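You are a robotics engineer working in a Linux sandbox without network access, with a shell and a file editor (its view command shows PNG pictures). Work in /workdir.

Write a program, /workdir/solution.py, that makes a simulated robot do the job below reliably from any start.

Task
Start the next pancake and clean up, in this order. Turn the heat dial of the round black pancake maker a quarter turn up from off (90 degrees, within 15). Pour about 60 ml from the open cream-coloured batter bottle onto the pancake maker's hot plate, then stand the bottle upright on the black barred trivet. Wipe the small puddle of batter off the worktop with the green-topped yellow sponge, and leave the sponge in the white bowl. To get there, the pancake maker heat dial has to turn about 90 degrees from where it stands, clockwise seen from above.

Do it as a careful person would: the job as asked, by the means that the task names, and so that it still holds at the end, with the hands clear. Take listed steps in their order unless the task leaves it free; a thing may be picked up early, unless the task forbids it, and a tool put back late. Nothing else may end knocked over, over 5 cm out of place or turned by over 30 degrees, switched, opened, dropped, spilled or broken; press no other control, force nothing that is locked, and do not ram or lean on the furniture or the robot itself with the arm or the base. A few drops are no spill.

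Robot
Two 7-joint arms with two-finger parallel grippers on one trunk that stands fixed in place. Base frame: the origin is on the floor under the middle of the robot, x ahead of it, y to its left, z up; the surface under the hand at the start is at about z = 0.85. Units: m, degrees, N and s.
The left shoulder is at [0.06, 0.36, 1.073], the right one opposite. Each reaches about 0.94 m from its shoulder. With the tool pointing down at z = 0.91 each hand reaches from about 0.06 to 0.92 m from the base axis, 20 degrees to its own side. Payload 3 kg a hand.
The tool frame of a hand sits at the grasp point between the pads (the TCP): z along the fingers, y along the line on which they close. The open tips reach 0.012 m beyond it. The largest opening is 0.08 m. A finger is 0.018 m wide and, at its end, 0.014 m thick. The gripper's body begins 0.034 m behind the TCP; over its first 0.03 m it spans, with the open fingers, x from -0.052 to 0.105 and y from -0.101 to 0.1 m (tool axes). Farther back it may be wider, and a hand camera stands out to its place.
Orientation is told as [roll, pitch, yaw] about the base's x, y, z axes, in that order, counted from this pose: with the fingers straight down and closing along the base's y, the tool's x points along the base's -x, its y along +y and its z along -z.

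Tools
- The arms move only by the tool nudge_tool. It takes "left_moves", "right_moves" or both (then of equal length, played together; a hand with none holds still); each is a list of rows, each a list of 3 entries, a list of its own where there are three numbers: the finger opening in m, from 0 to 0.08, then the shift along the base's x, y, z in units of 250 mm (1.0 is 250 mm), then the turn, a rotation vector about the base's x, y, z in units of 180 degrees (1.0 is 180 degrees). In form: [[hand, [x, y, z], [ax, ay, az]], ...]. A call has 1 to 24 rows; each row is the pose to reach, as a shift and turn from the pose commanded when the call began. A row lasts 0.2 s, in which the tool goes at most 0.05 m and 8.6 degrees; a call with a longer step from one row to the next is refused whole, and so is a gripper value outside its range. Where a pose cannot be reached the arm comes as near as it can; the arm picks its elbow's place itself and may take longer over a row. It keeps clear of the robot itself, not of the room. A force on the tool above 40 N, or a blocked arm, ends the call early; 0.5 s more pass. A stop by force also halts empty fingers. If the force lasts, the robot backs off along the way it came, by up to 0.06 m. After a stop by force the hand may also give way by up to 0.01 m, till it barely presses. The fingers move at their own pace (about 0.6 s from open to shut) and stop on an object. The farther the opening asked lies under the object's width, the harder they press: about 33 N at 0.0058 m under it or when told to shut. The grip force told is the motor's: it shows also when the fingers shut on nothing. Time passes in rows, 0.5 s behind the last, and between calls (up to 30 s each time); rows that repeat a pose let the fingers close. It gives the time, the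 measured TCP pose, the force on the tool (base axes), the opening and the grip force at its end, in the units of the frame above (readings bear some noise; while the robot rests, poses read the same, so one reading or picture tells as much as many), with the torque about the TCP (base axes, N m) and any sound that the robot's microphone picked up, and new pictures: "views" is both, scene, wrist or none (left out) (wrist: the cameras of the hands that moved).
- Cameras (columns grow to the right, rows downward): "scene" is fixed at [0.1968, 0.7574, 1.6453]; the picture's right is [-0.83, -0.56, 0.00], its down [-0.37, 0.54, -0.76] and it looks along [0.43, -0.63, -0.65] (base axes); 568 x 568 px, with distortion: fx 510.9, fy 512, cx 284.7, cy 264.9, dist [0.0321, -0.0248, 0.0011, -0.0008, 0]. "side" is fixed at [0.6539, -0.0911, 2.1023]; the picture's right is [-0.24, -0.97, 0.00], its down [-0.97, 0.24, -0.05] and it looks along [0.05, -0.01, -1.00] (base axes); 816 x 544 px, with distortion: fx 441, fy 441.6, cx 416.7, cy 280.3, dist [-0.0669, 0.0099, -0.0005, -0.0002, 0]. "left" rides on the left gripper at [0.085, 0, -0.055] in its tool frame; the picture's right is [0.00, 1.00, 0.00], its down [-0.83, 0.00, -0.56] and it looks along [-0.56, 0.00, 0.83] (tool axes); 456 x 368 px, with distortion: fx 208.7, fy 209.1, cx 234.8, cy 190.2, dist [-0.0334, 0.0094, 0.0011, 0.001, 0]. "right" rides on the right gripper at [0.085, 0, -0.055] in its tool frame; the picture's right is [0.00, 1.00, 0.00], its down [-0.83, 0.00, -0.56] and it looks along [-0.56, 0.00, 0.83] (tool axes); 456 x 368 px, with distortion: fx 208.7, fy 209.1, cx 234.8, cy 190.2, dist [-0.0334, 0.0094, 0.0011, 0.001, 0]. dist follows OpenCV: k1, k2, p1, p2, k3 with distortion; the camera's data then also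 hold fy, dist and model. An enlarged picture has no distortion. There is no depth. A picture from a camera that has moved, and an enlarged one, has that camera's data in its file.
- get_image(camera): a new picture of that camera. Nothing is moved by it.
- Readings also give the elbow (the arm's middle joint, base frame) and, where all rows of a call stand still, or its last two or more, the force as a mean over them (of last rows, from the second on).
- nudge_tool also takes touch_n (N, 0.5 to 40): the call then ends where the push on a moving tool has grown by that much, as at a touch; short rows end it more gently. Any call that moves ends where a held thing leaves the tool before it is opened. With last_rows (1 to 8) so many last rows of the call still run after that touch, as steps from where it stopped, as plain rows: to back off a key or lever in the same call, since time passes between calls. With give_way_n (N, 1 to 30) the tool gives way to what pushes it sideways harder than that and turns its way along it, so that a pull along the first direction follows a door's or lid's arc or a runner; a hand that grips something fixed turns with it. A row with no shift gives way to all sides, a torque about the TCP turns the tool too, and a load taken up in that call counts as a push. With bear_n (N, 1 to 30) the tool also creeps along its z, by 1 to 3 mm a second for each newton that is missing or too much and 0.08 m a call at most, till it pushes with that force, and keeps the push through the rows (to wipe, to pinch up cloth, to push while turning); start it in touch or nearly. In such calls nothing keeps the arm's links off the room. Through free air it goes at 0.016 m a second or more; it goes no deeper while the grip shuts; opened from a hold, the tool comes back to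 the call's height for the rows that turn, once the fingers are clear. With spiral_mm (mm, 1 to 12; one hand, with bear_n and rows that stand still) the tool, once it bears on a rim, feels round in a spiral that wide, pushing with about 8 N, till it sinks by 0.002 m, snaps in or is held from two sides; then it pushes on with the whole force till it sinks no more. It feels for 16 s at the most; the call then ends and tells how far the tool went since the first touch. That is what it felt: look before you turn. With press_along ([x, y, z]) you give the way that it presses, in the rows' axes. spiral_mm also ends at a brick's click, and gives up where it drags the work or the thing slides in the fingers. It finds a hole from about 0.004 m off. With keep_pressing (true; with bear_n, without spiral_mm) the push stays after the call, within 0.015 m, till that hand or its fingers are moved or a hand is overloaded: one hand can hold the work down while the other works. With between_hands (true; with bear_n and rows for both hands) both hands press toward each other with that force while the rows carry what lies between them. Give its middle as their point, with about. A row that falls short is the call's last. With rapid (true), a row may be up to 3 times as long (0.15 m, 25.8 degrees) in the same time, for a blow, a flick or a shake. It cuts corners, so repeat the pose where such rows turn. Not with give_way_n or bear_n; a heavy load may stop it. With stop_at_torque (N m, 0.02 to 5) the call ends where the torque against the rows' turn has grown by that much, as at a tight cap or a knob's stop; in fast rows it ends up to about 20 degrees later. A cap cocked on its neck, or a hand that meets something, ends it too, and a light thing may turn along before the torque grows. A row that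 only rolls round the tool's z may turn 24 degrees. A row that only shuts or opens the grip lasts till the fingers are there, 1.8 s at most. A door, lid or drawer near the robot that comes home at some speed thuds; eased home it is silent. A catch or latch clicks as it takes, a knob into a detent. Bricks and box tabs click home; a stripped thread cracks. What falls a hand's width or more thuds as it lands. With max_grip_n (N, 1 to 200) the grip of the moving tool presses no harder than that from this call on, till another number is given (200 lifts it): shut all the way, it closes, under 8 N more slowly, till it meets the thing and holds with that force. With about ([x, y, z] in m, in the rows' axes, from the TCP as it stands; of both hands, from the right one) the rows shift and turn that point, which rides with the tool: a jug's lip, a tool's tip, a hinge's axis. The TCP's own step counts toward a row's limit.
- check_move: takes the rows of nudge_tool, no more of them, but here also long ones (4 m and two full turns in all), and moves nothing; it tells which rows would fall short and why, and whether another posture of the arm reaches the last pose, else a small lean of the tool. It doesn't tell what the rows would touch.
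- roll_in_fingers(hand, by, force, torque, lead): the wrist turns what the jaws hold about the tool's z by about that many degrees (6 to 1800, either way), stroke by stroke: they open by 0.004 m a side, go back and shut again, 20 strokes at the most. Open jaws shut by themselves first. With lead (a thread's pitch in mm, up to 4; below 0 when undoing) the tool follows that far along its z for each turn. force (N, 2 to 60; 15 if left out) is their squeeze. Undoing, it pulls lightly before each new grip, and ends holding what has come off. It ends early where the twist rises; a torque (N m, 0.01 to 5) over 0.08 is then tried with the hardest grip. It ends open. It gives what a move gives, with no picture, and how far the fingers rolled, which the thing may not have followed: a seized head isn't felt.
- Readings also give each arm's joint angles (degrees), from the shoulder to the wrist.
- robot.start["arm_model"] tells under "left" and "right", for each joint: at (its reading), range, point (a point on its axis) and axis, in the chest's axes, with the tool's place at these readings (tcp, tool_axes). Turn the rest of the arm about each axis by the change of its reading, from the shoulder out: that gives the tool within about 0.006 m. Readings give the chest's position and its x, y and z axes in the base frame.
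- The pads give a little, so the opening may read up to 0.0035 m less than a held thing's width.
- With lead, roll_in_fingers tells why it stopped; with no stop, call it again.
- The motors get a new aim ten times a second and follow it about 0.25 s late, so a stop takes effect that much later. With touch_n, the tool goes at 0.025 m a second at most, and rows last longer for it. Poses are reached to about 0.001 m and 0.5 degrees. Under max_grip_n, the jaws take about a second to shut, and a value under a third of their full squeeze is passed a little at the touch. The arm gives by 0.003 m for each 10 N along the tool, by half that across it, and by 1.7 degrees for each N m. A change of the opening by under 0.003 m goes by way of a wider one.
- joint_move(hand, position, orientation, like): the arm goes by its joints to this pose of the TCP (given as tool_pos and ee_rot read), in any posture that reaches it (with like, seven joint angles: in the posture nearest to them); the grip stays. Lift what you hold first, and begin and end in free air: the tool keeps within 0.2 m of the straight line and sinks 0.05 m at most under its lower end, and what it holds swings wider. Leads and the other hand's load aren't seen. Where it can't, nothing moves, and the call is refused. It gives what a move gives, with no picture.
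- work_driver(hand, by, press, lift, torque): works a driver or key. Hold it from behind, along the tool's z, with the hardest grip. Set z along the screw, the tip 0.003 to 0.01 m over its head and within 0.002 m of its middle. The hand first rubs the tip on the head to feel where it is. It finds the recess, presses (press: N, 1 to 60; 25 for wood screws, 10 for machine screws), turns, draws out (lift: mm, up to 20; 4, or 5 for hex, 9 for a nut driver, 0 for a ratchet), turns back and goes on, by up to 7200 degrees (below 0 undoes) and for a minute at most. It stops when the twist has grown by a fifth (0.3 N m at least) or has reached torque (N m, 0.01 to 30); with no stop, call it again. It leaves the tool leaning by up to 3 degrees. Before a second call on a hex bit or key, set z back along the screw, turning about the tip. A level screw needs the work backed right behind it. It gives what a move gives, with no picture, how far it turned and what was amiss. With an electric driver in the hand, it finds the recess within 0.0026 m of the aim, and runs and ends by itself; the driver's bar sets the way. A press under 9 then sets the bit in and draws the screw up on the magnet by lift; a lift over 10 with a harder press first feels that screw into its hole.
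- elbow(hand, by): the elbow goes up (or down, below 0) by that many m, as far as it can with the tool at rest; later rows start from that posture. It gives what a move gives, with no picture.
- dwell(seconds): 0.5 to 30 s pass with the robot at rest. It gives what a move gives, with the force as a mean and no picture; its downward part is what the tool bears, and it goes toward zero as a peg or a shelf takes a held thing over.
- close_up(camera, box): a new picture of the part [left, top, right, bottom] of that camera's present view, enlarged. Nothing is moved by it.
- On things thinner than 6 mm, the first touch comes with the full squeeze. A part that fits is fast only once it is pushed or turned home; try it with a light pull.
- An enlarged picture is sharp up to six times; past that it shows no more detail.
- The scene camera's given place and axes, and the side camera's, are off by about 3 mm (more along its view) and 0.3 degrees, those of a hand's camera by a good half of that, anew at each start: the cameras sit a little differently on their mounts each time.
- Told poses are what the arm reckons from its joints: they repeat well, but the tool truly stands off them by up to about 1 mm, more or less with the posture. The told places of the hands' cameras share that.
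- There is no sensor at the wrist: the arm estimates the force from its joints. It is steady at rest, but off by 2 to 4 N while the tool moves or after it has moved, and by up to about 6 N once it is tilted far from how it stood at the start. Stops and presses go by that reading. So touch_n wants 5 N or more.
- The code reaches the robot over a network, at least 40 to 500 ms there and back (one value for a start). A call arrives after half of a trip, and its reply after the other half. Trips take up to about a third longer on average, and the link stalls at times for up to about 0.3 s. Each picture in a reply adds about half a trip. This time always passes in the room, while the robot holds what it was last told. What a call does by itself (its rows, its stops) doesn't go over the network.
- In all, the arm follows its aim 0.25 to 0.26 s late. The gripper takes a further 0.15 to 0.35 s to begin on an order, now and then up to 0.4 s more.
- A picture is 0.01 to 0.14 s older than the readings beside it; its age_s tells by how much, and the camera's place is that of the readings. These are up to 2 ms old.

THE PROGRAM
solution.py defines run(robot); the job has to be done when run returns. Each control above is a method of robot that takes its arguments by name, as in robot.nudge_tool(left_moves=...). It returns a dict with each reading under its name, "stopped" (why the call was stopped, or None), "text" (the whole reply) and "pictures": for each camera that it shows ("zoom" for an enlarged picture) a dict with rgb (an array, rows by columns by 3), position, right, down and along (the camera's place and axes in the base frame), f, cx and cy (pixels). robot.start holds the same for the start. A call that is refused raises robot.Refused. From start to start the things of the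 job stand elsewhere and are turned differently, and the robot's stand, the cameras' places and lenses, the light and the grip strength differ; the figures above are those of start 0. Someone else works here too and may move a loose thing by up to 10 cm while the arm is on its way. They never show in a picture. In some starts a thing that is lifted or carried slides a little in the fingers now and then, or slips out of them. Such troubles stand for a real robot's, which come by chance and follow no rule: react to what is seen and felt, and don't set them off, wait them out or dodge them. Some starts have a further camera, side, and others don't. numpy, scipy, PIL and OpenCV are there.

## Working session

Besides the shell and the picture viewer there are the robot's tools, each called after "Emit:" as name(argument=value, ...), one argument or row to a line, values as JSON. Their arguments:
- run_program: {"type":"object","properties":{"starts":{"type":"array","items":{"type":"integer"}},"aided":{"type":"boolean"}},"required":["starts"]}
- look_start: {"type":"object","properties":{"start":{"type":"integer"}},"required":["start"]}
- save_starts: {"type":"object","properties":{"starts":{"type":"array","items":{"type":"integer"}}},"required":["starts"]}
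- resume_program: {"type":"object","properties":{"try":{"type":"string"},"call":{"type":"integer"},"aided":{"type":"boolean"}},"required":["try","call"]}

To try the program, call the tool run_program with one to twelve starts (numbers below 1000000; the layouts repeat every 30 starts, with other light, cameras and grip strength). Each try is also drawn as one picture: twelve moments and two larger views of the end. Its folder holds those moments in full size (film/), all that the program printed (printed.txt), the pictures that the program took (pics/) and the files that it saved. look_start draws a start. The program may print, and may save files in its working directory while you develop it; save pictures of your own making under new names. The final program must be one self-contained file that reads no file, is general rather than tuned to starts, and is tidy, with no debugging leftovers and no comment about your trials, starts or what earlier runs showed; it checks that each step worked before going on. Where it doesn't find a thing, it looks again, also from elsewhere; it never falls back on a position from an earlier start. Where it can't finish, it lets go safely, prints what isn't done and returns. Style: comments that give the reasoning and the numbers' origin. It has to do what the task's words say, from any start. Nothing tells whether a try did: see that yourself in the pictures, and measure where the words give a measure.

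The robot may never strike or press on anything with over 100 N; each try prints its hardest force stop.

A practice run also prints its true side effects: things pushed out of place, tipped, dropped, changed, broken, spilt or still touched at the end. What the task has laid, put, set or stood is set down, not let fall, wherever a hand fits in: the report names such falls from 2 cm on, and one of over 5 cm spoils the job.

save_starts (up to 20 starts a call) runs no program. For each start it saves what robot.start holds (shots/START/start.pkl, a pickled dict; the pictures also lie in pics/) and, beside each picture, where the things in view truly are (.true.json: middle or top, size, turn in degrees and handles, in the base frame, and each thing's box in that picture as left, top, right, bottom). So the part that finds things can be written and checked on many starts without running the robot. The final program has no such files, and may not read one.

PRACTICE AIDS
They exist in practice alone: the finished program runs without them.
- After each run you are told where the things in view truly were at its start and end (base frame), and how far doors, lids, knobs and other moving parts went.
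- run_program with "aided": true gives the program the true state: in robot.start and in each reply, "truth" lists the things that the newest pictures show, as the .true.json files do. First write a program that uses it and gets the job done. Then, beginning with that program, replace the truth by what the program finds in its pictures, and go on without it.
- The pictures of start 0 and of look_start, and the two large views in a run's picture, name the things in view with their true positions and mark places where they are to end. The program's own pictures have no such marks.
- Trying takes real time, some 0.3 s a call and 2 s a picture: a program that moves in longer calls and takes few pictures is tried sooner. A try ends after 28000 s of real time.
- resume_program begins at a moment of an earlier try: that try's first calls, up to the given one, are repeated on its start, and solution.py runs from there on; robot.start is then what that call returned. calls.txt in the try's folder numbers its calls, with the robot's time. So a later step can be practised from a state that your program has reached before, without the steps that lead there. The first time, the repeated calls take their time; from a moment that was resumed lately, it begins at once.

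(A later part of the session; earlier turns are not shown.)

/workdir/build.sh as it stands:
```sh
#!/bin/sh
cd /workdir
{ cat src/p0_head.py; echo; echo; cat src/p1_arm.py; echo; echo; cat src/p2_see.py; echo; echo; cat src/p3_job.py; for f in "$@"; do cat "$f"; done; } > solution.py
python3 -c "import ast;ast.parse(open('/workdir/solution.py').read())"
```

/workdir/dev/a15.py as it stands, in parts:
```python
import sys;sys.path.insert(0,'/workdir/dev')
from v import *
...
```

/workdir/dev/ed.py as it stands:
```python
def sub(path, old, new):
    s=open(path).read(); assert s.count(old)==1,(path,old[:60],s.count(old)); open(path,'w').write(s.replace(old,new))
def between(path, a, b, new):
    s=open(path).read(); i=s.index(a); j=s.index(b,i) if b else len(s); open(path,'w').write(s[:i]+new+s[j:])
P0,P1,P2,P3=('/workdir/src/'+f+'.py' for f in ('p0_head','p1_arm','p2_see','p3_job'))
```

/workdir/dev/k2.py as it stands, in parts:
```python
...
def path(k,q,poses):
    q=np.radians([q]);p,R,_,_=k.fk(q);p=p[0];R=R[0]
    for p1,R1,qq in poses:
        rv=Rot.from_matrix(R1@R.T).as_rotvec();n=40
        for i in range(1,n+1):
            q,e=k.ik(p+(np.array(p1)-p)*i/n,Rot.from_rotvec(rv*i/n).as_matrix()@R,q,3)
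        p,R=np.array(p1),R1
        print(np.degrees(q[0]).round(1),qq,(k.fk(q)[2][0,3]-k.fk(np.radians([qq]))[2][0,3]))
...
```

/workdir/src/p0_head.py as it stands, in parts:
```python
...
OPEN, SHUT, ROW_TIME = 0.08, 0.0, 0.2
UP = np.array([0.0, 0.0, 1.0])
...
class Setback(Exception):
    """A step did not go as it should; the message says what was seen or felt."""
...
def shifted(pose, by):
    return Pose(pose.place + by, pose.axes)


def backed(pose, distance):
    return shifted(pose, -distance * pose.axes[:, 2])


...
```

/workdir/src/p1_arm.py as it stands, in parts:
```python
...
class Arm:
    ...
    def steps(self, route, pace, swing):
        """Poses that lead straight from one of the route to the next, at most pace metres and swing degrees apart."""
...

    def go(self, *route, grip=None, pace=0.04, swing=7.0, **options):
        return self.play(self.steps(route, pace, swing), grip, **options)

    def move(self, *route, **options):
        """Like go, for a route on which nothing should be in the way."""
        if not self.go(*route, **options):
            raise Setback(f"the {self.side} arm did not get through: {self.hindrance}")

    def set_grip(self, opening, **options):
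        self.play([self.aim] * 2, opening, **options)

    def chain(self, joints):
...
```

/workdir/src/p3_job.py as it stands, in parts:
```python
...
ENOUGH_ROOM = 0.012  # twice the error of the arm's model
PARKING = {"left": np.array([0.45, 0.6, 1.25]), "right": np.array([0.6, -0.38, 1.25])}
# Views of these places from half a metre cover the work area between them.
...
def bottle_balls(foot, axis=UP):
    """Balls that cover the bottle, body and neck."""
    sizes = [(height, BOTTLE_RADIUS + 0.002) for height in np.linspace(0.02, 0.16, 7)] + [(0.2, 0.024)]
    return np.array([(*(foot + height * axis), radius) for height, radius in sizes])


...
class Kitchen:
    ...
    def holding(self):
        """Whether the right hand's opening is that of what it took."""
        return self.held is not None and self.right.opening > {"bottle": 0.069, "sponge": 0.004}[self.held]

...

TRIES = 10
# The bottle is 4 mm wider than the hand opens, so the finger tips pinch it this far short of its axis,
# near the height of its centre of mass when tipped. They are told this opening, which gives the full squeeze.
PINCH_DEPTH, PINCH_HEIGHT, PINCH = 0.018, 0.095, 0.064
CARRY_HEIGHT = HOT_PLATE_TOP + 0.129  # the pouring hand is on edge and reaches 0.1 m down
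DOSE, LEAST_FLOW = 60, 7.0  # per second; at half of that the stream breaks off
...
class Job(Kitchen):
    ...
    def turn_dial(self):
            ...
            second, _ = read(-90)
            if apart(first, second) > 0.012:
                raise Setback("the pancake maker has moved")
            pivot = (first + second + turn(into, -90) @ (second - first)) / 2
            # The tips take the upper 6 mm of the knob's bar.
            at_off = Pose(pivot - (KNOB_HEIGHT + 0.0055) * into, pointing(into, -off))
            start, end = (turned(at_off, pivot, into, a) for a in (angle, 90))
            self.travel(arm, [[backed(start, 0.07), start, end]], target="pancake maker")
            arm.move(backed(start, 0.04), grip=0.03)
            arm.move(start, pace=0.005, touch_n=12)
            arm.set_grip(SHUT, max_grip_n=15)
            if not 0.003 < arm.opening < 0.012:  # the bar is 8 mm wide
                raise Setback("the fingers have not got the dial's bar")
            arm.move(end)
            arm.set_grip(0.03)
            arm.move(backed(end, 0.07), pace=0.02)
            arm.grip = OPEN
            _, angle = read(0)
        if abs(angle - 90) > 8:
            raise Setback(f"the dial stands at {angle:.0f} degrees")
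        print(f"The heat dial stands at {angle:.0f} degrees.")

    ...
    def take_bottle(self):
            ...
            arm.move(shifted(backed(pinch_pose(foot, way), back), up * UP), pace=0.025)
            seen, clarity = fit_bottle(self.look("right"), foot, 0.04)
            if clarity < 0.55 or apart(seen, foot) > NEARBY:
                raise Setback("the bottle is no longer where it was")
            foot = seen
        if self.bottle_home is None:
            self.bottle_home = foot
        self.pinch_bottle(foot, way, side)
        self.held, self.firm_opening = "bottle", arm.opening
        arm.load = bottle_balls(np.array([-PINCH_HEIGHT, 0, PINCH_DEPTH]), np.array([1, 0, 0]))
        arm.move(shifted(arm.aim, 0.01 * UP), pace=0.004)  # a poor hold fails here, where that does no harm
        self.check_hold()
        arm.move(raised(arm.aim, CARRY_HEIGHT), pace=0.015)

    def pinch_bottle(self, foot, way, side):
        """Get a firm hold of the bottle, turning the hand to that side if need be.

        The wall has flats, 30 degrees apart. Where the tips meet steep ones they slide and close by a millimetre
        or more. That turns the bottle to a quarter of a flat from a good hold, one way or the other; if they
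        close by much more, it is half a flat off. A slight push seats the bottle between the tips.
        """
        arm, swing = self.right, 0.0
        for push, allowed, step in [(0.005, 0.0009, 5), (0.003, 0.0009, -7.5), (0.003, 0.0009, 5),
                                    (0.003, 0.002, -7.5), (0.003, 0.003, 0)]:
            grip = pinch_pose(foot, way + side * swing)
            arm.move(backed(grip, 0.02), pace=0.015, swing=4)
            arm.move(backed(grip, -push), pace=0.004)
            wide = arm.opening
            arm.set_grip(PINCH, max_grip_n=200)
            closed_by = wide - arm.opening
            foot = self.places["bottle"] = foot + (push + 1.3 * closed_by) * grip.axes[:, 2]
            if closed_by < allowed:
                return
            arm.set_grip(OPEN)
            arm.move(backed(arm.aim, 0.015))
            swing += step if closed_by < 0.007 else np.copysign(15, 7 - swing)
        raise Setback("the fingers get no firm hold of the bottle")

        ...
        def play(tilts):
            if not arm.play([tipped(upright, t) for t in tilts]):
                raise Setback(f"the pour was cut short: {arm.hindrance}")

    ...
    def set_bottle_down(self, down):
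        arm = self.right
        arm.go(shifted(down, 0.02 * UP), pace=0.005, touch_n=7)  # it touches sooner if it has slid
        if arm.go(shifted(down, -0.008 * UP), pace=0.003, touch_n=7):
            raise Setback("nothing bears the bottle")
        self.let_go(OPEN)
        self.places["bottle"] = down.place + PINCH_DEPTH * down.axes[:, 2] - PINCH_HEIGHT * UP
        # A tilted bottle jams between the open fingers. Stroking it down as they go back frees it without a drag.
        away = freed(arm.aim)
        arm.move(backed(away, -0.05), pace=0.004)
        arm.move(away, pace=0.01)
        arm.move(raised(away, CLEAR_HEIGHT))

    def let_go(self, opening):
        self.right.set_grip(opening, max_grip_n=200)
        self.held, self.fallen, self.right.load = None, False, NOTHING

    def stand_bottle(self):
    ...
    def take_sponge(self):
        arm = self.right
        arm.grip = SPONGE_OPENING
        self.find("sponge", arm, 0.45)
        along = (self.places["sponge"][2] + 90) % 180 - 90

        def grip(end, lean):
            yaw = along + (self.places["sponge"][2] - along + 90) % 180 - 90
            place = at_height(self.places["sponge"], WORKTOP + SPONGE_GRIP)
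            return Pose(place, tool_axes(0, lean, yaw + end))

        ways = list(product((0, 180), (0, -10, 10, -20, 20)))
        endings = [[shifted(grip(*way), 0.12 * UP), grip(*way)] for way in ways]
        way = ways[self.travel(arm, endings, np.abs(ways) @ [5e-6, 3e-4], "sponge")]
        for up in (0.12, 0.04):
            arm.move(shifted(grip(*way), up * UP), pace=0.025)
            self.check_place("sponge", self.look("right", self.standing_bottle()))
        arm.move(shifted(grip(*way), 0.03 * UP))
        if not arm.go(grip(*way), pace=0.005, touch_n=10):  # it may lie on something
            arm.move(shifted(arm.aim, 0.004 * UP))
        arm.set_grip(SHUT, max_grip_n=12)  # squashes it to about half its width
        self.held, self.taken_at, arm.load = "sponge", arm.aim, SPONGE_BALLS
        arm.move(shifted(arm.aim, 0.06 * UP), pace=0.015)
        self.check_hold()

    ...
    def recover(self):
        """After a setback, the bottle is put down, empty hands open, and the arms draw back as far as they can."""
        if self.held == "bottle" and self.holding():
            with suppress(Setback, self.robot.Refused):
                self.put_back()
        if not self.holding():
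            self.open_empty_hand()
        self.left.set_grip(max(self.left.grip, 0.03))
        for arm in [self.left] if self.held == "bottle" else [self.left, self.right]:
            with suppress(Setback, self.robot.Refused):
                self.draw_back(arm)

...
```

```bash
cd /workdir && ./build.sh; sed -n '/find_panel/,/heat dial/p' runs/030_start67/trace.txt | grep -v "park\|dinner\|view" | cut -c1-140 | head -n 62; echo; echo == 028; sed -n '/find_panel/,/heat dial/p' runs/028_start67/trace.txt | grep -v "park\|dinner\|view" | cut -c1-140
```

```text
    find_panel 163.5 []
      t30.2 l [0.5644 0.3346 0.9742] F[-1.3  1.3  0.7] o0.0800/0.0800  
  travel read/l [] q[ 25.   6. -21. 125.  -1.  60. -13.] [0.5644 0.3346 0.9742]
    read_dial (array([0.5593, 0.3383, 0.888 ]), np.float64(-0.5)) [0.45]
      t35.0 l [0.5403 0.3832 0.9586] F[-0.3 -1.2 -1.5] o0.0800/0.0800  
  travel read/l [] q[ 13.   1. -27. 138.  53.  55.  15.] [0.5403 0.3832 0.9586]
    read_dial (array([0.5603, 0.3406, 0.8882]), np.float64(0.0)) [0.447]
      t38.0 l [0.5246 0.3506 0.9695] F[ 0.1 -0.9 -1.1] o0.0800/0.0800  
  travel turn_dial/l [] q[ 14. -11. -12. 157.  17.  12.  60.] [0.5246 0.3506 0.9695]
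      t39.3 l [0.5355 0.3468 0.9425] F[-1.2 -0.2 -1. ] o0.0302/0.0800  
      t41.5 l [0.5508 0.3425 0.9054] F[-0.1 -2.2  0.4] o0.0303/0.0800  
      t42.7 l [0.5509 0.3421 0.9056] F[-1.5 -1.1  0.3] o0.0182/0.0800  
>> Setback: the fingers have not got the dial's bar.
      t43.7 r [ 0.5998 -0.3798  1.2502] F[ 0.2  1.8 -0.3] o0.0800/0.0800  
      t44.9 l [0.5506 0.342  0.9056] F[-0.5 -1.1  0. ] o0.0302/0.0800  
      t46.1 l [0.5415 0.3444 0.9278] F[-0.1 -0.8 -2.4] o0.0302/0.0800  
      t49.8 l [0.4495 0.6005 1.2502] F[-0.2  0.3 -0.8] o0.0800/0.0800  
      t50.8 l [0.45   0.6    1.2503] F[-0.9  0.2 -1.2] o0.0800/0.0800  
      t52.3 r [ 0.5998 -0.3796  1.2499] F[0.8 0.7 0.4] o0.0800/0.0800  
      t53.1 r [ 0.5998 -0.3796  1.2499] F[0.8 0.  0.2] o0.0800/0.0800  
      t57.0 l [0.6415 0.2842 1.2589] F[0.2 0.9 1.3] o0.0800/0.0800  
  travel watch/l [] q[ 27.  10. -23.  78.   4.  97.   5.] [0.6415 0.2842 1.2589]
    locate pancake maker 0.6 [0.732  0.2846 0.912 ] [0.841]
    find_panel 163.5 []
      t61.1 l [0.5635 0.3343 0.9747] F[1.  0.6 2.3] o0.0800/0.0800  
  travel read/l [] q[ 25.   5. -22. 126.  -1.  60. -13.] [0.5635 0.3343 0.9747]
    read_dial (array([0.5595, 0.3383, 0.8882]), np.float64(0.0)) [0.45]
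      t65.6 l [0.5409 0.3828 0.9591] F[-1.4 -2.3 -0.6] o0.0800/0.0800  
  travel read/l [] q[ 13.   1. -27. 138.  53.  55.  15.] [0.5409 0.3828 0.9591]
    read_dial (array([0.5606, 0.3408, 0.8883]), np.float64(-1.0)) [0.461]
      t68.5 l [0.5245 0.3501 0.9698] F[-2.4 -0.8  1.4] o0.0800/0.0800  
  travel turn_dial/l [] q[ 15. -11. -13. 156.  17.  12.  60.] [0.5245 0.3501 0.9698]
      t69.8 l [0.5358 0.3469 0.9421] F[ 0.8 -1.5  0.8] o0.0668/0.0800  
      t72.1 l [0.549  0.3433 0.9121] F[-2.2  0.7 -0.7] o0.0315/0.0800 stopped in row 8 (left hand): the force on the tool changed by as much
>> Setback: the left arm did not get through: stopped in row 8 (left hand): the force on the tool changed by as much as was asked; the comma
      t73.8 r [ 0.5999 -0.3801  1.2499] F[-1.7  2.4 -1.2] o0.0800/0.0800  
      t75.3 l [0.5484 0.343  0.9123] F[-2.1  0.2 -0.3] o0.0316/0.0800  
      t76.5 l [0.5387 0.3462 0.9347] F[0.2 0.  0.2] o0.0302/0.0800  
      t80.8 l [0.4493 0.6    1.2506] F[-1.1  1.2  0.6] o0.0798/0.0800  
      t81.8 l [0.4503 0.6006 1.2501] F[-0.3 -0.9  0.5] o0.0798/0.0800  
      t83.3 r [ 0.5998 -0.3801  1.2498] F[ 1.3  1.7 -0.8] o0.0800/0.0800  
      t84.2 r [ 0.5998 -0.3801  1.2498] F[ 1.1  1.  -0.1] o0.0800/0.0800  
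      t88.0 l [0.6419 0.2843 1.2592] F[-0.3  0.1 -0.2] o0.0798/0.0800  
  travel watch/l [] q[ 28.  10. -24.  78.   4.  97.   4.] [0.6419 0.2843 1.2592]
    locate pancake maker 0.6 [0.732  0.2846 0.912 ] [0.839]
    find_panel 163.5 []
      t92.4 l [0.5639 0.3343 0.9746] F[0.9 0.7 0. ] o0.0798/0.0800  
  travel read/l [] q[ 25.   5. -22. 125.  -0.  60. -13.] [0.5639 0.3343 0.9746]
    read_dial (array([0.5594, 0.3382, 0.8881]), np.float64(0.0)) [0.453]
      t96.9 l [0.541  0.383  0.9583] F[-1.7 -0.6  0. ] o0.0798/0.0800  
  travel read/l [] q[ 14.   1. -28. 138.  53.  55.  15.] [0.541  0.383  0.9583]
    read_dial (array([0.5602, 0.3407, 0.8882]), np.float64(0.0)) [0.444]
      t99.8 l [0.5245 0.3496 0.9702] F[-0.9  0.2 -0.6] o0.0798/0.0800  
  travel turn_dial/l [] q[ 14. -11. -12. 156.  15.  12.  61.] [0.5245 0.3496 0.9702]
      t101.1 l [0.5356 0.3468 0.9418] F[ 0.1 -1.4  0.4] o0.0647/0.0800  
      t103.4 l [0.5485 0.342  0.9124] F[-0.3 -0.8 -0.4] o0.0312/0.0800 stopped in row 8 (left hand): the force on the tool changed by as muc
>> Setback: the left arm did not get through: stopped in row 8 (left hand): the force on the tool changed by as much as was asked; the comma
      t105.1 r [ 0.6002 -0.3801  1.2498] F[1.1 0.1 0.7] o0.0800/0.0800  
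      t106.7 l [0.548  0.3428 0.9123] F[-1.3 -0.6 -0.4] o0.0313/0.0800  
      t108.4 l [0.5384 0.3456 0.9352] F[0.2 0.4 0.5] o0.0313/0.0800  
      t112.9 l [0.449  0.6005 1.2499] F[-0.2  0.9 -1.7] o0.0800/0.0800  
      t114.1 l [0.4496 0.6    1.2502] F[-1.1  1.  -1.1] o0.0800/0.0800  

== 028
    find_panel 163.5 []
      t34.2 l [0.5637 0.334  0.975 ] F[-0.2  1.4  0.9] o0.0800/0.0800  
  travel read/l [] q[ 25.   5. -22. 126.  -1.  60. -13.] [0.5637 0.334  0.975 ]
    read_dial (array([0.5595, 0.338 , 0.8885]), np.float64(-0.5)) [0.453]
      t38.9 l [0.5397 0.3825 0.9584] F[-1.1 -0.6 -1.9] o0.0800/0.0800  
  travel read/l [] q[ 14.   1. -28. 138.  53.  55.  15.] [0.5397 0.3825 0.9584]
    read_dial (array([0.5604, 0.3407, 0.8886]), np.float64(0.0)) [0.448]
      t41.8 l [0.5246 0.3494 0.97  ] F[-0.4 -0.8 -0.9] o0.0800/0.0800  
  travel turn_dial/l [] q[ 14. -11. -12. 156.  16.  12.  61.] [0.5246 0.3494 0.97  ]
      t43.1 l [0.536  0.347  0.9423] F[0.5 0.6 0.2] o0.0302/0.0800  
      t45.3 l [0.5511 0.342  0.9063] F[-0.7 -0.6  0. ] o0.0302/0.0800  
      t47.9 l [0.5505 0.3416 0.906 ] F[-3.9 -0.5 -0.3] o0.0079/0.0800  
      t51.1 l [0.5497 0.3432 0.9053] F[-3.8  4.1 -1.5] o0.0079/0.0800  
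      t53.0 l [0.5497 0.3432 0.9052] F[ 0.3 -0.9 -1.5] o0.0299/0.0800  
      t54.4 l [0.5245 0.3501 0.9694] F[ 0.   0.1 -2.2] o0.0299/0.0800  
      t57.5 l [0.5633 0.3341 0.9745] F[-1.  -0.1  0.6] o0.0800/0.0800  
  travel read/l [] q[  2.   5.   2. 126.  -3.  60. -11.] [0.5633 0.3341 0.9745]
    read_dial (array([0.5595, 0.338 , 0.8885]), np.float64(88.5)) [0.447]
>> The heat dial stands at 88 degrees.
```

```bash
cd /workdir && for s in 66 65 67 49; do echo == $s; grep -m1 -B3 -A9 DROPPED runs/030_start$s/trace.txt | grep -v " l \[\|park/l" | cut -c1-130; done
```

```text
== 66
  travel carry_bottle_over/r [] q[  22.  -14.   26.  159. -116.   68.  -27.] [ 0.4684 -0.1409  1.0452]
      t173.2 r [ 0.4681 -0.1415  1.0049] F[-1.9 -2.1 -4.2] o0.0795/0.0795  
      t174.1 r [ 0.4682 -0.1416  1.0044] F[-3.5 -2.2 -1.4] o0.0805/0.0805  
>> DROPPED at [ 0.4682 -0.1416  1.0044]
      t175.1 r [ 0.4681 -0.1415  1.0045] F[-3.3 -1.3 -2.1] o0.0805/0.0805  
      t177.0 r [ 0.4091 -0.1315  1.0046] F[-1.5 -0.9 -0.9] o0.0805/0.0805  
      t184.6 r [ 0.3849 -0.1274  1.0048] F[-1.3 -2.7 -2.3] o0.0805/0.0805  
      t190.2 r [ 0.5671 -0.3408  1.2211] F[-0.7 -1.4 -3.7] o0.0805/0.0805  
      t191.7 r [ 0.6    -0.3807  1.2498] F[-0.9 -1.2 -3.2] o0.0805/0.0805  
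== 65
  travel carry_bottle_over/r [] q[ 40.   9.  24. 135. -97.  89. -37.] [ 0.4611 -0.0006  1.0448]
      t177.7 r [ 0.4605 -0.0003  1.0053] F[-0.5 -2.8  1.6] o0.0794/0.0794  
      t179.3 r [ 0.4602 -0.      1.0057] F[-2.6 -2.   5.8] o0.0799/0.0799  
>> DROPPED at [ 0.4602 -0.      1.0057]
      t180.3 r [ 0.4602 -0.0001  1.0057] F[-2.7 -1.8  6.7] o0.0799/0.0799  
      t182.2 r [0.4042 0.0198 1.0052] F[-1.5 -2.2  4.5] o0.0799/0.0799  
      t189.3 r [0.3808 0.0288 1.0045] F[-1.1 -2.2  3.1] o0.0799/0.0799  
      t195.3 r [ 0.5822 -0.3462  1.2347] F[-0.2 -0.1  1.3] o0.0799/0.0799  
      t196.5 r [ 0.6002 -0.3807  1.2498] F[ 1.4 -0.5  0.5] o0.0799/0.0799  
== 67
  travel carry_bottle_over/r [] q[-10. -13.  42. 156. 138.  69.  28.] [ 0.4323 -0.016   1.0449]
      t283.4 r [ 0.4325 -0.0164  1.005 ] F[-0.1  0.1 -1.6] o0.0792/0.0792  
      t284.9 r [ 0.4329 -0.0163  1.0042] F[ 1.5 -0.5  0.1] o0.0803/0.0803  
>> DROPPED at [ 0.4329 -0.0163  1.0042]
      t285.9 r [ 0.4329 -0.0164  1.0042] F[0.9 0.2 0.1] o0.0803/0.0803  
      t287.7 r [ 0.4122 -0.0728  1.005 ] F[-1.  -0.7  1. ] o0.0803/0.0803  
      t295.2 r [ 0.4036 -0.0968  1.0045] F[0.6 0.5 0.8] o0.0803/0.0803  
      t300.4 r [ 0.5992 -0.3802  1.2501] F[ 0.3  1.8 -1. ] o0.0800/0.0800  ['heard: thud']
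  travel park/r [] q[-33.  -4.  30.  96.   2.  87.  -4.] [ 0.5992 -0.3802  1.2501]
== 49
  travel carry_bottle_over/r [] q[ 32. -12.  27. 158. -97.  80. -32.] [ 0.423  -0.1277  1.0452]
      t155.9 r [ 0.4236 -0.1275  1.0047] F[ 0.  -0.9 -1.7] o0.0792/0.0792  
      t156.8 r [ 0.4235 -0.1273  1.0048] F[-1.2 -0.2  0.2] o0.0800/0.0800  
>> DROPPED at [ 0.4235 -0.1273  1.0048]
      t157.8 r [ 0.4234 -0.1273  1.0048] F[-0.8  0.1  0.5] o0.0800/0.0800  
      t159.6 r [ 0.3669 -0.1075  1.0044] F[ 1.3 -1.5  2. ] o0.0800/0.0800  
      t166.4 r [ 0.3441 -0.0987  1.0047] F[ 1.4 -1.9  1.1] o0.0800/0.0800  
      t171.9 r [ 0.5788 -0.3565  1.2346] F[-1.8 -0.2 -0.2] o0.0800/0.0800  
      t173.0 r [ 0.6001 -0.38    1.25  ] F[-1.4  0.1  0. ] o0.0800/0.0800  
```

```bash
cd /workdir && cat > /tmp/ed7.py <<'E'
import sys,re; sys.path.insert(0,'/workdir/dev')
from ed import *
sub(P1,'''    def set_grip(self, opening, **options):
        self.play([self.aim] * 2, opening, **options)
''','''    def set_grip(self, opening, force=200):
        """Open or shut the fingers. They may start 0.75 s late, so this waits till they have come to rest."""
        self.play([self.aim] * 2, opening, max_grip_n=force)
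        for _ in range(5):
            before = self.opening
            self.play([self.aim])
            if abs(self.opening - before) < 0.0005:
                return
''')
sub(P3,'''            arm.move(backed(start, 0.04), grip=0.03)
''','''            arm.move(backed(start, 0.04))
            arm.set_grip(DIAL_OPENING)
''')
sub(P3,"arm.set_grip(SHUT, max_grip_n=15)","arm.set_grip(SHUT, force=15)")
sub(P3,"            arm.set_grip(0.03)\n","            arm.set_grip(DIAL_OPENING)\n")
sub(P3,"max(self.left.grip, 0.03)","max(self.left.grip, DIAL_OPENING)")
sub(P3,"TRIES = 10\n","TRIES = 10\nDIAL_OPENING = 0.03  # clears the knob's bar; wider fingers would meet the hot plate's edge\n")
sub(P3,"arm.set_grip(PINCH, max_grip_n=200)","arm.set_grip(PINCH)")
sub(P3,"self.right.set_grip(opening, max_grip_n=200)","self.right.set_grip(opening)")
sub(P3,"arm.set_grip(SHUT, max_grip_n=12)","arm.set_grip(SHUT, force=12)")
sub(P1,"def go(self, *route, grip=None, pace=0.04, swing=7.0, **options):\n        return self.play(self.steps(route, pace, swing), grip, **options)","def go(self, *route, pace=0.04, swing=7.0, **options):\n        return self.play(self.steps(route, pace, swing), **options)")
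sub(P3,'''        self.held, self.firm_opening = "bottle", arm.opening
        arm.load = bottle_balls(np.array([-PINCH_HEIGHT, 0, PINCH_DEPTH]), np.array([1, 0, 0]))
''','''        self.held, self.firm_opening, arm.load = "bottle", arm.opening, HELD_BOTTLE_BALLS
''')
sub(P3,'''CARRY_HEIGHT = HOT''','''HELD_BOTTLE_BALLS = bottle_balls(np.array([-PINCH_HEIGHT, 0, PINCH_DEPTH]), np.array([1, 0, 0]))
CARRY_HEIGHT = HOT''')
sub(P3,"shifted(down, -0.008 * UP)","shifted(down, -0.024 * UP)")
sub(P3,'''        arm.move(away, pace=0.01)
''','''        arm.move(away, pace=0.01)
        arm.set_grip(PINCH)
        if arm.opening > LEAST_OPENING["bottle"]:
            self.held, arm.load = "bottle", HELD_BOTTLE_BALLS
            raise Setback("the bottle has stayed jammed between the fingers")
        arm.grip = OPEN
''')
sub(P3,'''{"bottle": 0.069, "sponge": 0.004}[self.held]''','''LEAST_OPENING[self.held]''')
sub(P3,'''PARKING = {''','''LEAST_OPENING = {"bottle": 0.069, "sponge": 0.004}  # empty fingers close 4 or 5 mm farther
PARKING = {''')
E
python3 /tmp/ed7.py; grep -n "grip=" src/*.py; awk 'length>120{print FILENAME": "FNR": "length}' src/*.py; ./build.sh dev/trace.py
```

```text
src/p1_arm.py:68:    def play(self, poses, grip=None, **options):
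```

Emit:
run_program(
  starts=[68,69,70,71,72,73,74,75,76,77,78,79],
)

```text
start 68: the program ran to its end; ended at 240 s after 162 calls; force stops 0; side effects: none; picture: runs/031_start68/film.png
truly, at the start (base frame, m): pancake maker heat dial middle [0.606, 0.291, 0.894], turned to 0.0 degrees (shut 0.0, open 180.0); batter bottle middle [0.482, -0.083, 0.956], turned -86.0 degrees; pancake maker middle [0.759, 0.245, 0.883], turned 163.0 degrees; trivet middle [0.56, -0.35, 0.859], turned 180.0 degrees; sponge middle [0.69, -0.25, 0.866]; cereal bowl middle [0.83, -0.503, 0.884], turned 167.0 degrees
truly, at the end (base frame, m): pancake maker heat dial middle [0.606, 0.291, 0.894], turned to 89.5 degrees (shut 0.0, open 180.0); batter bottle middle [0.56, -0.346, 0.974], turned -64.0 degrees; pancake maker middle [0.759, 0.244, 0.883], turned 163.0 degrees; trivet middle [0.56, -0.35, 0.859], turned 180.0 degrees; sponge middle [0.842, -0.503, 0.894]; cereal bowl middle [0.83, -0.503, 0.884], turned 167.0 degrees; grey turner middle [0.995, -0.7, 0.879], turned 180.0 degrees
truly, parts that move: pancake maker heat dial turns from 0 (shut) to 180 (open) degrees: 0 at the start, 0 to 89.5 on the way, 89.5 at the end
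The heat dial stands at 89 degrees.
About 64 ml of batter are on the hot plate.
The bottle stands on the trivet.
The puddle is wiped up.
The sponge lies in the bowl.
The job is done.

start 69: the program ran to its end; ended at 242 s after 155 calls; force stops 0; side effects: none; picture: runs/031_start69/film.png
truly, at the start (base frame, m): pancake maker heat dial middle [0.556, 0.341, 0.894], turned to 0.0 degrees (shut 0.0, open 180.0); batter bottle middle [0.472, 0.009, 0.956], turned 134.0 degrees; pancake maker middle [0.709, 0.295, 0.883], turned 163.0 degrees; trivet middle [0.507, -0.45, 0.859], turned 105.0 degrees; sponge middle [0.504, -0.238, 0.866]; cereal bowl middle [0.908, -0.429, 0.884], turned 82.0 degrees
truly, at the end (base frame, m): pancake maker heat dial middle [0.556, 0.341, 0.894], turned to 89.0 degrees (shut 0.0, open 180.0); batter bottle middle [0.507, -0.448, 0.974], turned 97.0 degrees; pancake maker middle [0.709, 0.295, 0.883], turned 163.0 degrees; trivet middle [0.507, -0.45, 0.859], turned 105.0 degrees; sponge middle [0.915, -0.428, 0.892]; cereal bowl middle [0.908, -0.429, 0.884], turned 82.0 degrees; grey turner middle [0.945, -0.65, 0.879], turned 180.0 degrees; pancake middle [0.806, -0.1, 0.86]; dinner plate middle [0.805, -0.1, 0.861], turned 180.0 degrees
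truly, parts that move: pancake maker heat dial turns from 0 (shut) to 180 (open) degrees: 0 at the start, 0 to 89.1 on the way, 89 at the end; top tool unit drawer slides from 0 (shut) to 475 (open) mm: 0 at the start, 0 to 0 on the way, 0 at the end
The heat dial stands at 89 degrees.
About 58 ml of batter are on the hot plate.
The bottle stands on the trivet.
The puddle is wiped up.
The sponge lies in the bowl.
The job is done.

start 70: the program ran to its end; ended at 249 s after 160 calls; force stops 0; side effects: none; picture: runs/031_start70/film.png
truly, at the start (base frame, m): pancake maker heat dial middle [0.506, 0.391, 0.894], turned to 0.0 degrees (shut 0.0, open 180.0); batter bottle middle [0.392, -0.016, 0.956], turned -119.0 degrees; pancake maker middle [0.659, 0.345, 0.883], turned 163.0 degrees; trivet middle [0.453, -0.403, 0.859], turned 110.0 degrees; sponge middle [0.59, -0.15, 0.866]; cereal bowl middle [0.826, -0.338, 0.884], turned 11.0 degrees; pancake middle [0.756, -0.05, 0.86]; dinner plate middle [0.755, -0.05, 0.861], turned 180.0 degrees
truly, at the end (base frame, m): pancake maker heat dial middle [0.506, 0.391, 0.894], turned to 90.4 degrees (shut 0.0, open 180.0); batter bottle middle [0.451, -0.398, 0.974], turned -150.0 degrees; pancake maker middle [0.659, 0.345, 0.883], turned 163.0 degrees; trivet middle [0.453, -0.403, 0.859], turned 110.0 degrees; sponge middle [0.826, -0.338, 0.89]; cereal bowl middle [0.826, -0.338, 0.884], turned 11.0 degrees; pancake middle [0.756, -0.05, 0.86]; dinner plate middle [0.755, -0.05, 0.861], turned 180.0 degrees; grey turner middle [0.895, -0.6, 0.879], turned 180.0 degrees
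truly, parts that move: pancake maker heat dial turns from 0 (shut) to 180 (open) degrees: 0 at the start, 0 to 90.4 on the way, 90.4 at the end; second tool unit drawer slides from 0 (shut) to 475 (open) mm: 0 at the start, 0 to 0 on the way, 0 at the end
The heat dial stands at 90 degrees.
About 61 ml of batter are on the hot plate.
The bottle stands on the trivet.
The puddle is wiped up.
The sponge lies in the bowl.
The job is done.

start 71: the program ran to its end; ended at 288 s after 151 calls; force stops 0; side effects: none; picture: runs/031_start71/film.png
truly, at the start (base frame, m): pancake maker heat dial middle [0.606, 0.341, 0.894], turned to 0.0 degrees (shut 0.0, open 180.0); batter bottle middle [0.522, -0.029, 0.956], turned 9.0 degrees; pancake maker middle [0.759, 0.295, 0.883], turned 163.0 degrees; trivet middle [0.585, -0.484, 0.859], turned -94.0 degrees; sponge middle [0.603, -0.259, 0.866]; cereal bowl middle [0.93, -0.419, 0.884], turned -151.0 degrees
truly, at the end (base frame, m): pancake maker heat dial middle [0.606, 0.341, 0.894], turned to 90.0 degrees (shut 0.0, open 180.0); batter bottle middle [0.587, -0.484, 0.974], turned -5.0 degrees; pancake maker middle [0.759, 0.295, 0.883], turned 163.0 degrees; trivet middle [0.585, -0.484, 0.859], turned -94.0 degrees; sponge middle [0.939, -0.427, 0.894]; cereal bowl middle [0.93, -0.419, 0.884], turned -151.0 degrees; pancake middle [0.856, -0.1, 0.86]; grey turner middle [0.995, -0.65, 0.879], turned 180.0 degrees; dinner plate middle [0.855, -0.1, 0.861], turned 180.0 degrees
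truly, parts that move: pancake maker heat dial turns from 0 (shut) to 180 (open) degrees: 0 at the start, 0 to 90.2 on the way, 90 at the end; top tool unit drawer slides from 0 (shut) to 475 (open) mm: 0 at the start, 0 to 0 on the way, 0 at the end
The heat dial stands at 90 degrees.
About 57 ml of batter are on the hot plate.
The bottle stands on the trivet.
The puddle is wiped up.
The sponge lies in the bowl.
The job is done.

start 72: the program ran to its end; ended at 254 s after 165 calls; force stops 0; side effects: none; picture: runs/031_start72/film.png
truly, at the start (base frame, m): pancake maker heat dial middle [0.506, 0.342, 0.894], turned to 0.0 degrees (shut 0.0, open 180.0); batter bottle middle [0.413, -0.08, 0.956], turned -180.0 degrees; pancake maker middle [0.659, 0.295, 0.883], turned 163.0 degrees; trivet middle [0.447, -0.365, 0.859], turned 82.0 degrees; sponge middle [0.642, -0.369, 0.866]; cereal bowl middle [0.894, -0.413, 0.884], turned 78.0 degrees; pancake middle [0.756, -0.1, 0.86]; dinner plate middle [0.755, -0.1, 0.861], turned 180.0 degrees; bottle cap middle [0.93, 0.08, 0.859], turned -180.0 degrees
truly, at the end (base frame, m): pancake maker heat dial middle [0.506, 0.342, 0.894], turned to 89.9 degrees (shut 0.0, open 180.0); batter bottle middle [0.443, -0.362, 0.974], turned 162.0 degrees; pancake maker middle [0.659, 0.295, 0.883], turned 163.0 degrees; trivet middle [0.447, -0.365, 0.859], turned 82.0 degrees; sponge middle [0.901, -0.406, 0.894]; cereal bowl middle [0.894, -0.413, 0.884], turned 78.0 degrees; grey turner middle [0.895, -0.65, 0.879], turned 180.0 degrees; pancake middle [0.756, -0.1, 0.86]; dinner plate middle [0.755, -0.1, 0.861], turned 180.0 degrees
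truly, parts that move: pancake maker heat dial turns from 0 (shut) to 180 (open) degrees: 0 at the start, 0 to 89.9 on the way, 89.9 at the end
The heat dial stands at 90 degrees.
About 57 ml of batter are on the hot plate.
The bottle stands on the trivet.
The puddle is wiped up.
The sponge lies in the bowl.
The job is done.

start 73: the program ran to its end; ended at 241 s after 150 calls; force stops 0; side effects: none; picture: runs/031_start73/film.png
truly, at the start (base frame, m): pancake maker heat dial middle [0.456, 0.441, 0.894], turned to 0.0 degrees (shut 0.0, open 180.0); batter bottle middle [0.353, -0.119, 0.956], turned 39.0 degrees; pancake maker middle [0.609, 0.395, 0.883], turned 163.0 degrees; trivet middle [0.418, -0.335, 0.859], turned -32.0 degrees; sponge middle [0.54, -0.1, 0.866]; cereal bowl middle [0.765, -0.251, 0.884], turned -34.0 degrees
truly, at the end (base frame, m): pancake maker heat dial middle [0.456, 0.441, 0.894], turned to 90.5 degrees (shut 0.0, open 180.0); batter bottle middle [0.417, -0.336, 0.974], turned 15.0 degrees; pancake maker middle [0.609, 0.395, 0.883], turned 163.0 degrees; trivet middle [0.418, -0.335, 0.859], turned -32.0 degrees; sponge middle [0.765, -0.251, 0.89]; cereal bowl middle [0.765, -0.251, 0.884], turned -34.0 degrees; pancake middle [0.706, 0.0, 0.86]; dinner plate middle [0.705, 0.0, 0.861], turned 180.0 degrees; grey turner middle [0.845, -0.55, 0.879], turned 180.0 degrees
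truly, parts that move: pancake maker heat dial turns from 0 (shut) to 180 (open) degrees: 0 at the start, 0 to 90.5 on the way, 90.5 at the end; top tool unit drawer slides from 0 (shut) to 475 (open) mm: 0 at the start, 0 to 0 on the way, 0 at the end; second tool unit drawer slides from 0 (shut) to 475 (open) mm: 0 at the start, 0 to 0 on the way, 0 at the end
The heat dial stands at 91 degrees.
About 58 ml of batter are on the hot plate.
The bottle stands on the trivet.
The puddle is wiped up.
The sponge lies in the bowl.
The job is done.

start 74: the program ran to its end; ended at 221 s after 156 calls; force stops 0; side effects: none; picture: runs/031_start74/film.png
truly, at the start (base frame, m): pancake maker heat dial middle [0.556, 0.342, 0.894], turned to 0.0 degrees (shut 0.0, open 180.0); batter bottle middle [0.488, -0.013, 0.956], turned 97.0 degrees; pancake maker middle [0.709, 0.295, 0.883], turned 163.0 degrees; trivet middle [0.518, -0.374, 0.859], turned 80.0 degrees; sponge middle [0.64, -0.2, 0.866]; cereal bowl middle [0.851, -0.39, 0.884], turned -23.0 degrees
truly, at the end (base frame, m): pancake maker heat dial middle [0.556, 0.342, 0.894], turned to 89.3 degrees (shut 0.0, open 180.0); batter bottle middle [0.521, -0.378, 0.974], turned 78.0 degrees; pancake maker middle [0.709, 0.295, 0.883], turned 163.0 degrees; trivet middle [0.518, -0.374, 0.859], turned 80.0 degrees; sponge middle [0.856, -0.391, 0.891]; cereal bowl middle [0.851, -0.39, 0.884], turned -23.0 degrees; pancake middle [0.806, -0.1, 0.86]; dinner plate middle [0.805, -0.1, 0.861], turned -180.0 degrees
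truly, parts that move: pancake maker heat dial turns from 0 (shut) to 180 (open) degrees: 0 at the start, 0 to 89.3 on the way, 89.3 at the end; top tool unit drawer slides from 0 (shut) to 475 (open) mm: 0 at the start, 0 to 0 on the way, 0 at the end; second tool unit drawer slides from 0 (shut) to 475 (open) mm: 0 at the start, 0 to 0 on the way, 0 at the end
The heat dial stands at 88 degrees.
About 66 ml of batter are on the hot plate.
The bottle stands on the trivet.
The puddle is wiped up.
The sponge lies in the bowl.
The job is done.

start 75: the program ran to its end; ended at 248 s after 160 calls; force stops 0; side effects: none; picture: runs/031_start75/film.png
truly, at the start (base frame, m): pancake maker heat dial middle [0.556, 0.392, 0.894], turned to 0.0 degrees (shut 0.0, open 180.0); batter bottle middle [0.509, 0.048, 0.956], turned 80.0 degrees; pancake maker middle [0.709, 0.345, 0.883], turned 163.0 degrees; trivet middle [0.503, -0.324, 0.859], turned -166.0 degrees; sponge middle [0.64, -0.15, 0.866]; cereal bowl middle [0.789, -0.398, 0.884], turned -11.0 degrees; pancake middle [0.806, -0.05, 0.86]; dinner plate middle [0.805, -0.05, 0.861], turned -180.0 degrees
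truly, at the end (base frame, m): pancake maker heat dial middle [0.556, 0.392, 0.894], turned to 89.1 degrees (shut 0.0, open 180.0); batter bottle middle [0.499, -0.326, 0.974], turned 81.0 degrees; pancake maker middle [0.709, 0.345, 0.883], turned 163.0 degrees; trivet middle [0.503, -0.324, 0.859], turned -167.0 degrees; sponge middle [0.79, -0.399, 0.89]; cereal bowl middle [0.789, -0.398, 0.884], turned -11.0 degrees; grey turner middle [0.945, -0.6, 0.879], turned 180.0 degrees
truly, parts that move: pancake maker heat dial turns from 0 (shut) to 180 (open) degrees: 0 at the start, 0 to 89.2 on the way, 89.1 at the end; second tool unit drawer slides from 0 (shut) to 475 (open) mm: 0 at the start, 0 to 0 on the way, 0 at the end
The heat dial stands at 89 degrees.
About 54 ml of batter are on the hot plate.
The bottle stands on the trivet.
The puddle is wiped up.
The sponge lies in the bowl.
The job is done.

start 76: the program ran to its end; ended at 327 s after 196 calls; force stops 0; side effects: none; picture: runs/031_start76/film.png
truly, at the start (base frame, m): pancake maker heat dial middle [0.506, 0.391, 0.894], turned to 0.0 degrees (shut 0.0, open 180.0); batter bottle middle [0.396, -0.039, 0.956], turned 99.0 degrees; pancake maker middle [0.659, 0.345, 0.883], turned 163.0 degrees; trivet middle [0.436, -0.371, 0.859], turned 7.0 degrees; sponge middle [0.649, -0.28, 0.866]; cereal bowl middle [0.807, -0.32, 0.884], turned 105.0 degrees
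truly, at the end (base frame, m): pancake maker heat dial middle [0.506, 0.391, 0.894], turned to 91.2 degrees (shut 0.0, open 180.0); batter bottle middle [0.432, -0.369, 0.974], turned 84.0 degrees; pancake maker middle [0.659, 0.345, 0.883], turned 163.0 degrees; trivet middle [0.436, -0.371, 0.859], turned 7.0 degrees; sponge middle [0.809, -0.32, 0.891]; cereal bowl middle [0.807, -0.32, 0.884], turned 105.0 degrees; pancake middle [0.756, -0.05, 0.86]; dinner plate middle [0.755, -0.05, 0.861], turned 180.0 degrees
truly, parts that move: pancake maker heat dial turns from 0 (shut) to 180 (open) degrees: 0 at the start, 0 to 91.2 on the way, 91.2 at the end
The heat dial stands at 91 degrees.
About 53 ml of batter are on the hot plate.
Setback: the bottle has slid toward the finger tips.
The bottle stands on the trivet.
The puddle is wiped up.
The sponge lies in the bowl.
The job is done.

start 77: the program ran to its end; ended at 284 s after 151 calls; force stops 0; side effects: none; picture: runs/031_start77/film.png
truly, at the start (base frame, m): pancake maker heat dial middle [0.506, 0.341, 0.894], turned to 0.0 degrees (shut 0.0, open 180.0); batter bottle middle [0.397, -0.045, 0.956], turned -43.0 degrees; pancake maker middle [0.659, 0.295, 0.883], turned 163.0 degrees; trivet middle [0.475, -0.356, 0.859], turned -9.0 degrees; sponge middle [0.59, -0.2, 0.866]; cereal bowl middle [0.68, -0.415, 0.884], turned 0.0 degrees
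truly, at the end (base frame, m): pancake maker heat dial middle [0.506, 0.341, 0.894], turned to 90.4 degrees (shut 0.0, open 180.0); batter bottle middle [0.476, -0.356, 0.974], turned -58.0 degrees; pancake maker middle [0.659, 0.295, 0.883], turned 163.0 degrees; trivet middle [0.475, -0.356, 0.859], turned -9.0 degrees; sponge middle [0.68, -0.416, 0.89]; cereal bowl middle [0.68, -0.415, 0.884], turned 0.0 degrees; pancake middle [0.756, -0.1, 0.86]; dinner plate middle [0.755, -0.1, 0.861], turned 180.0 degrees
truly, parts that move: pancake maker heat dial turns from 0 (shut) to 180 (open) degrees: 0 at the start, 0 to 90.4 on the way, 90.4 at the end
The heat dial stands at 90 degrees.
About 56 ml of batter are on the hot plate.
The bottle stands on the trivet.
The puddle is wiped up.
The sponge lies in the bowl.
The job is done.

start 78: the program ran to its end; ended at 285 s after 158 calls; force stops 0; side effects: none; picture: runs/031_start78/film.png
truly, at the start (base frame, m): pancake maker heat dial middle [0.556, 0.392, 0.894], turned to 0.0 degrees (shut 0.0, open 180.0); batter bottle middle [0.61, 0.076, 0.956], turned -90.0 degrees; pancake maker middle [0.709, 0.345, 0.883], turned 163.0 degrees; trivet middle [0.503, -0.404, 0.859], turned 155.0 degrees; sponge middle [0.471, -0.208, 0.866]; cereal bowl middle [0.727, -0.394, 0.884], turned -81.0 degrees; pancake middle [0.806, -0.05, 0.86]; dinner plate middle [0.805, -0.05, 0.861], turned 180.0 degrees
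truly, at the end (base frame, m): pancake maker heat dial middle [0.556, 0.392, 0.894], turned to 89.9 degrees (shut 0.0, open 180.0); batter bottle middle [0.504, -0.404, 0.974], turned -112.0 degrees; pancake maker middle [0.709, 0.345, 0.883], turned 163.0 degrees; trivet middle [0.503, -0.404, 0.859], turned 155.0 degrees; sponge middle [0.729, -0.394, 0.891]; cereal bowl middle [0.727, -0.394, 0.884], turned -81.0 degrees
truly, parts that move: pancake maker heat dial turns from 0 (shut) to 180 (open) degrees: 0 at the start, 0 to 90 on the way, 89.9 at the end
The heat dial stands at 90 degrees.
About 73 ml of batter are on the hot plate.
The bottle stands on the trivet.
The puddle is wiped up.
The sponge lies in the bowl.
The job is done.

start 79: the program ran to its end; ended at 333 s after 201 calls; force stops 0; side effects: none; picture: runs/031_start79/film.png
truly, at the start (base frame, m): pancake maker heat dial middle [0.556, 0.341, 0.894], turned to 0.0 degrees (shut 0.0, open 180.0); batter bottle middle [0.443, -0.135, 0.956], turned -119.0 degrees; pancake maker middle [0.709, 0.295, 0.883], turned 163.0 degrees; trivet middle [0.51, -0.3, 0.859], turned 180.0 degrees; sponge middle [0.64, -0.2, 0.866]; cereal bowl middle [0.732, -0.379, 0.884], turned -133.0 degrees
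truly, at the end (base frame, m): pancake maker heat dial middle [0.556, 0.341, 0.894], turned to 89.6 degrees (shut 0.0, open 180.0); batter bottle middle [0.511, -0.303, 0.974], turned -55.0 degrees; pancake maker middle [0.709, 0.295, 0.883], turned 163.0 degrees; trivet middle [0.51, -0.3, 0.859], turned 180.0 degrees; sponge middle [0.735, -0.38, 0.891]; cereal bowl middle [0.732, -0.379, 0.884], turned -133.0 degrees; pancake middle [0.806, -0.1, 0.86]; dinner plate middle [0.805, -0.1, 0.861], turned 180.0 degrees
truly, parts that move: pancake maker heat dial turns from 0 (shut) to 180 (open) degrees: 0 at the start, 0 to 89.7 on the way, 89.6 at the end
The heat dial stands at 89 degrees.
Setback: the bottle has slid toward the finger tips.
About 56 ml of batter are on the hot plate.
The bottle stands on the trivet.
The puddle is wiped up.
The sponge lies in the bowl.
The job is done.
```

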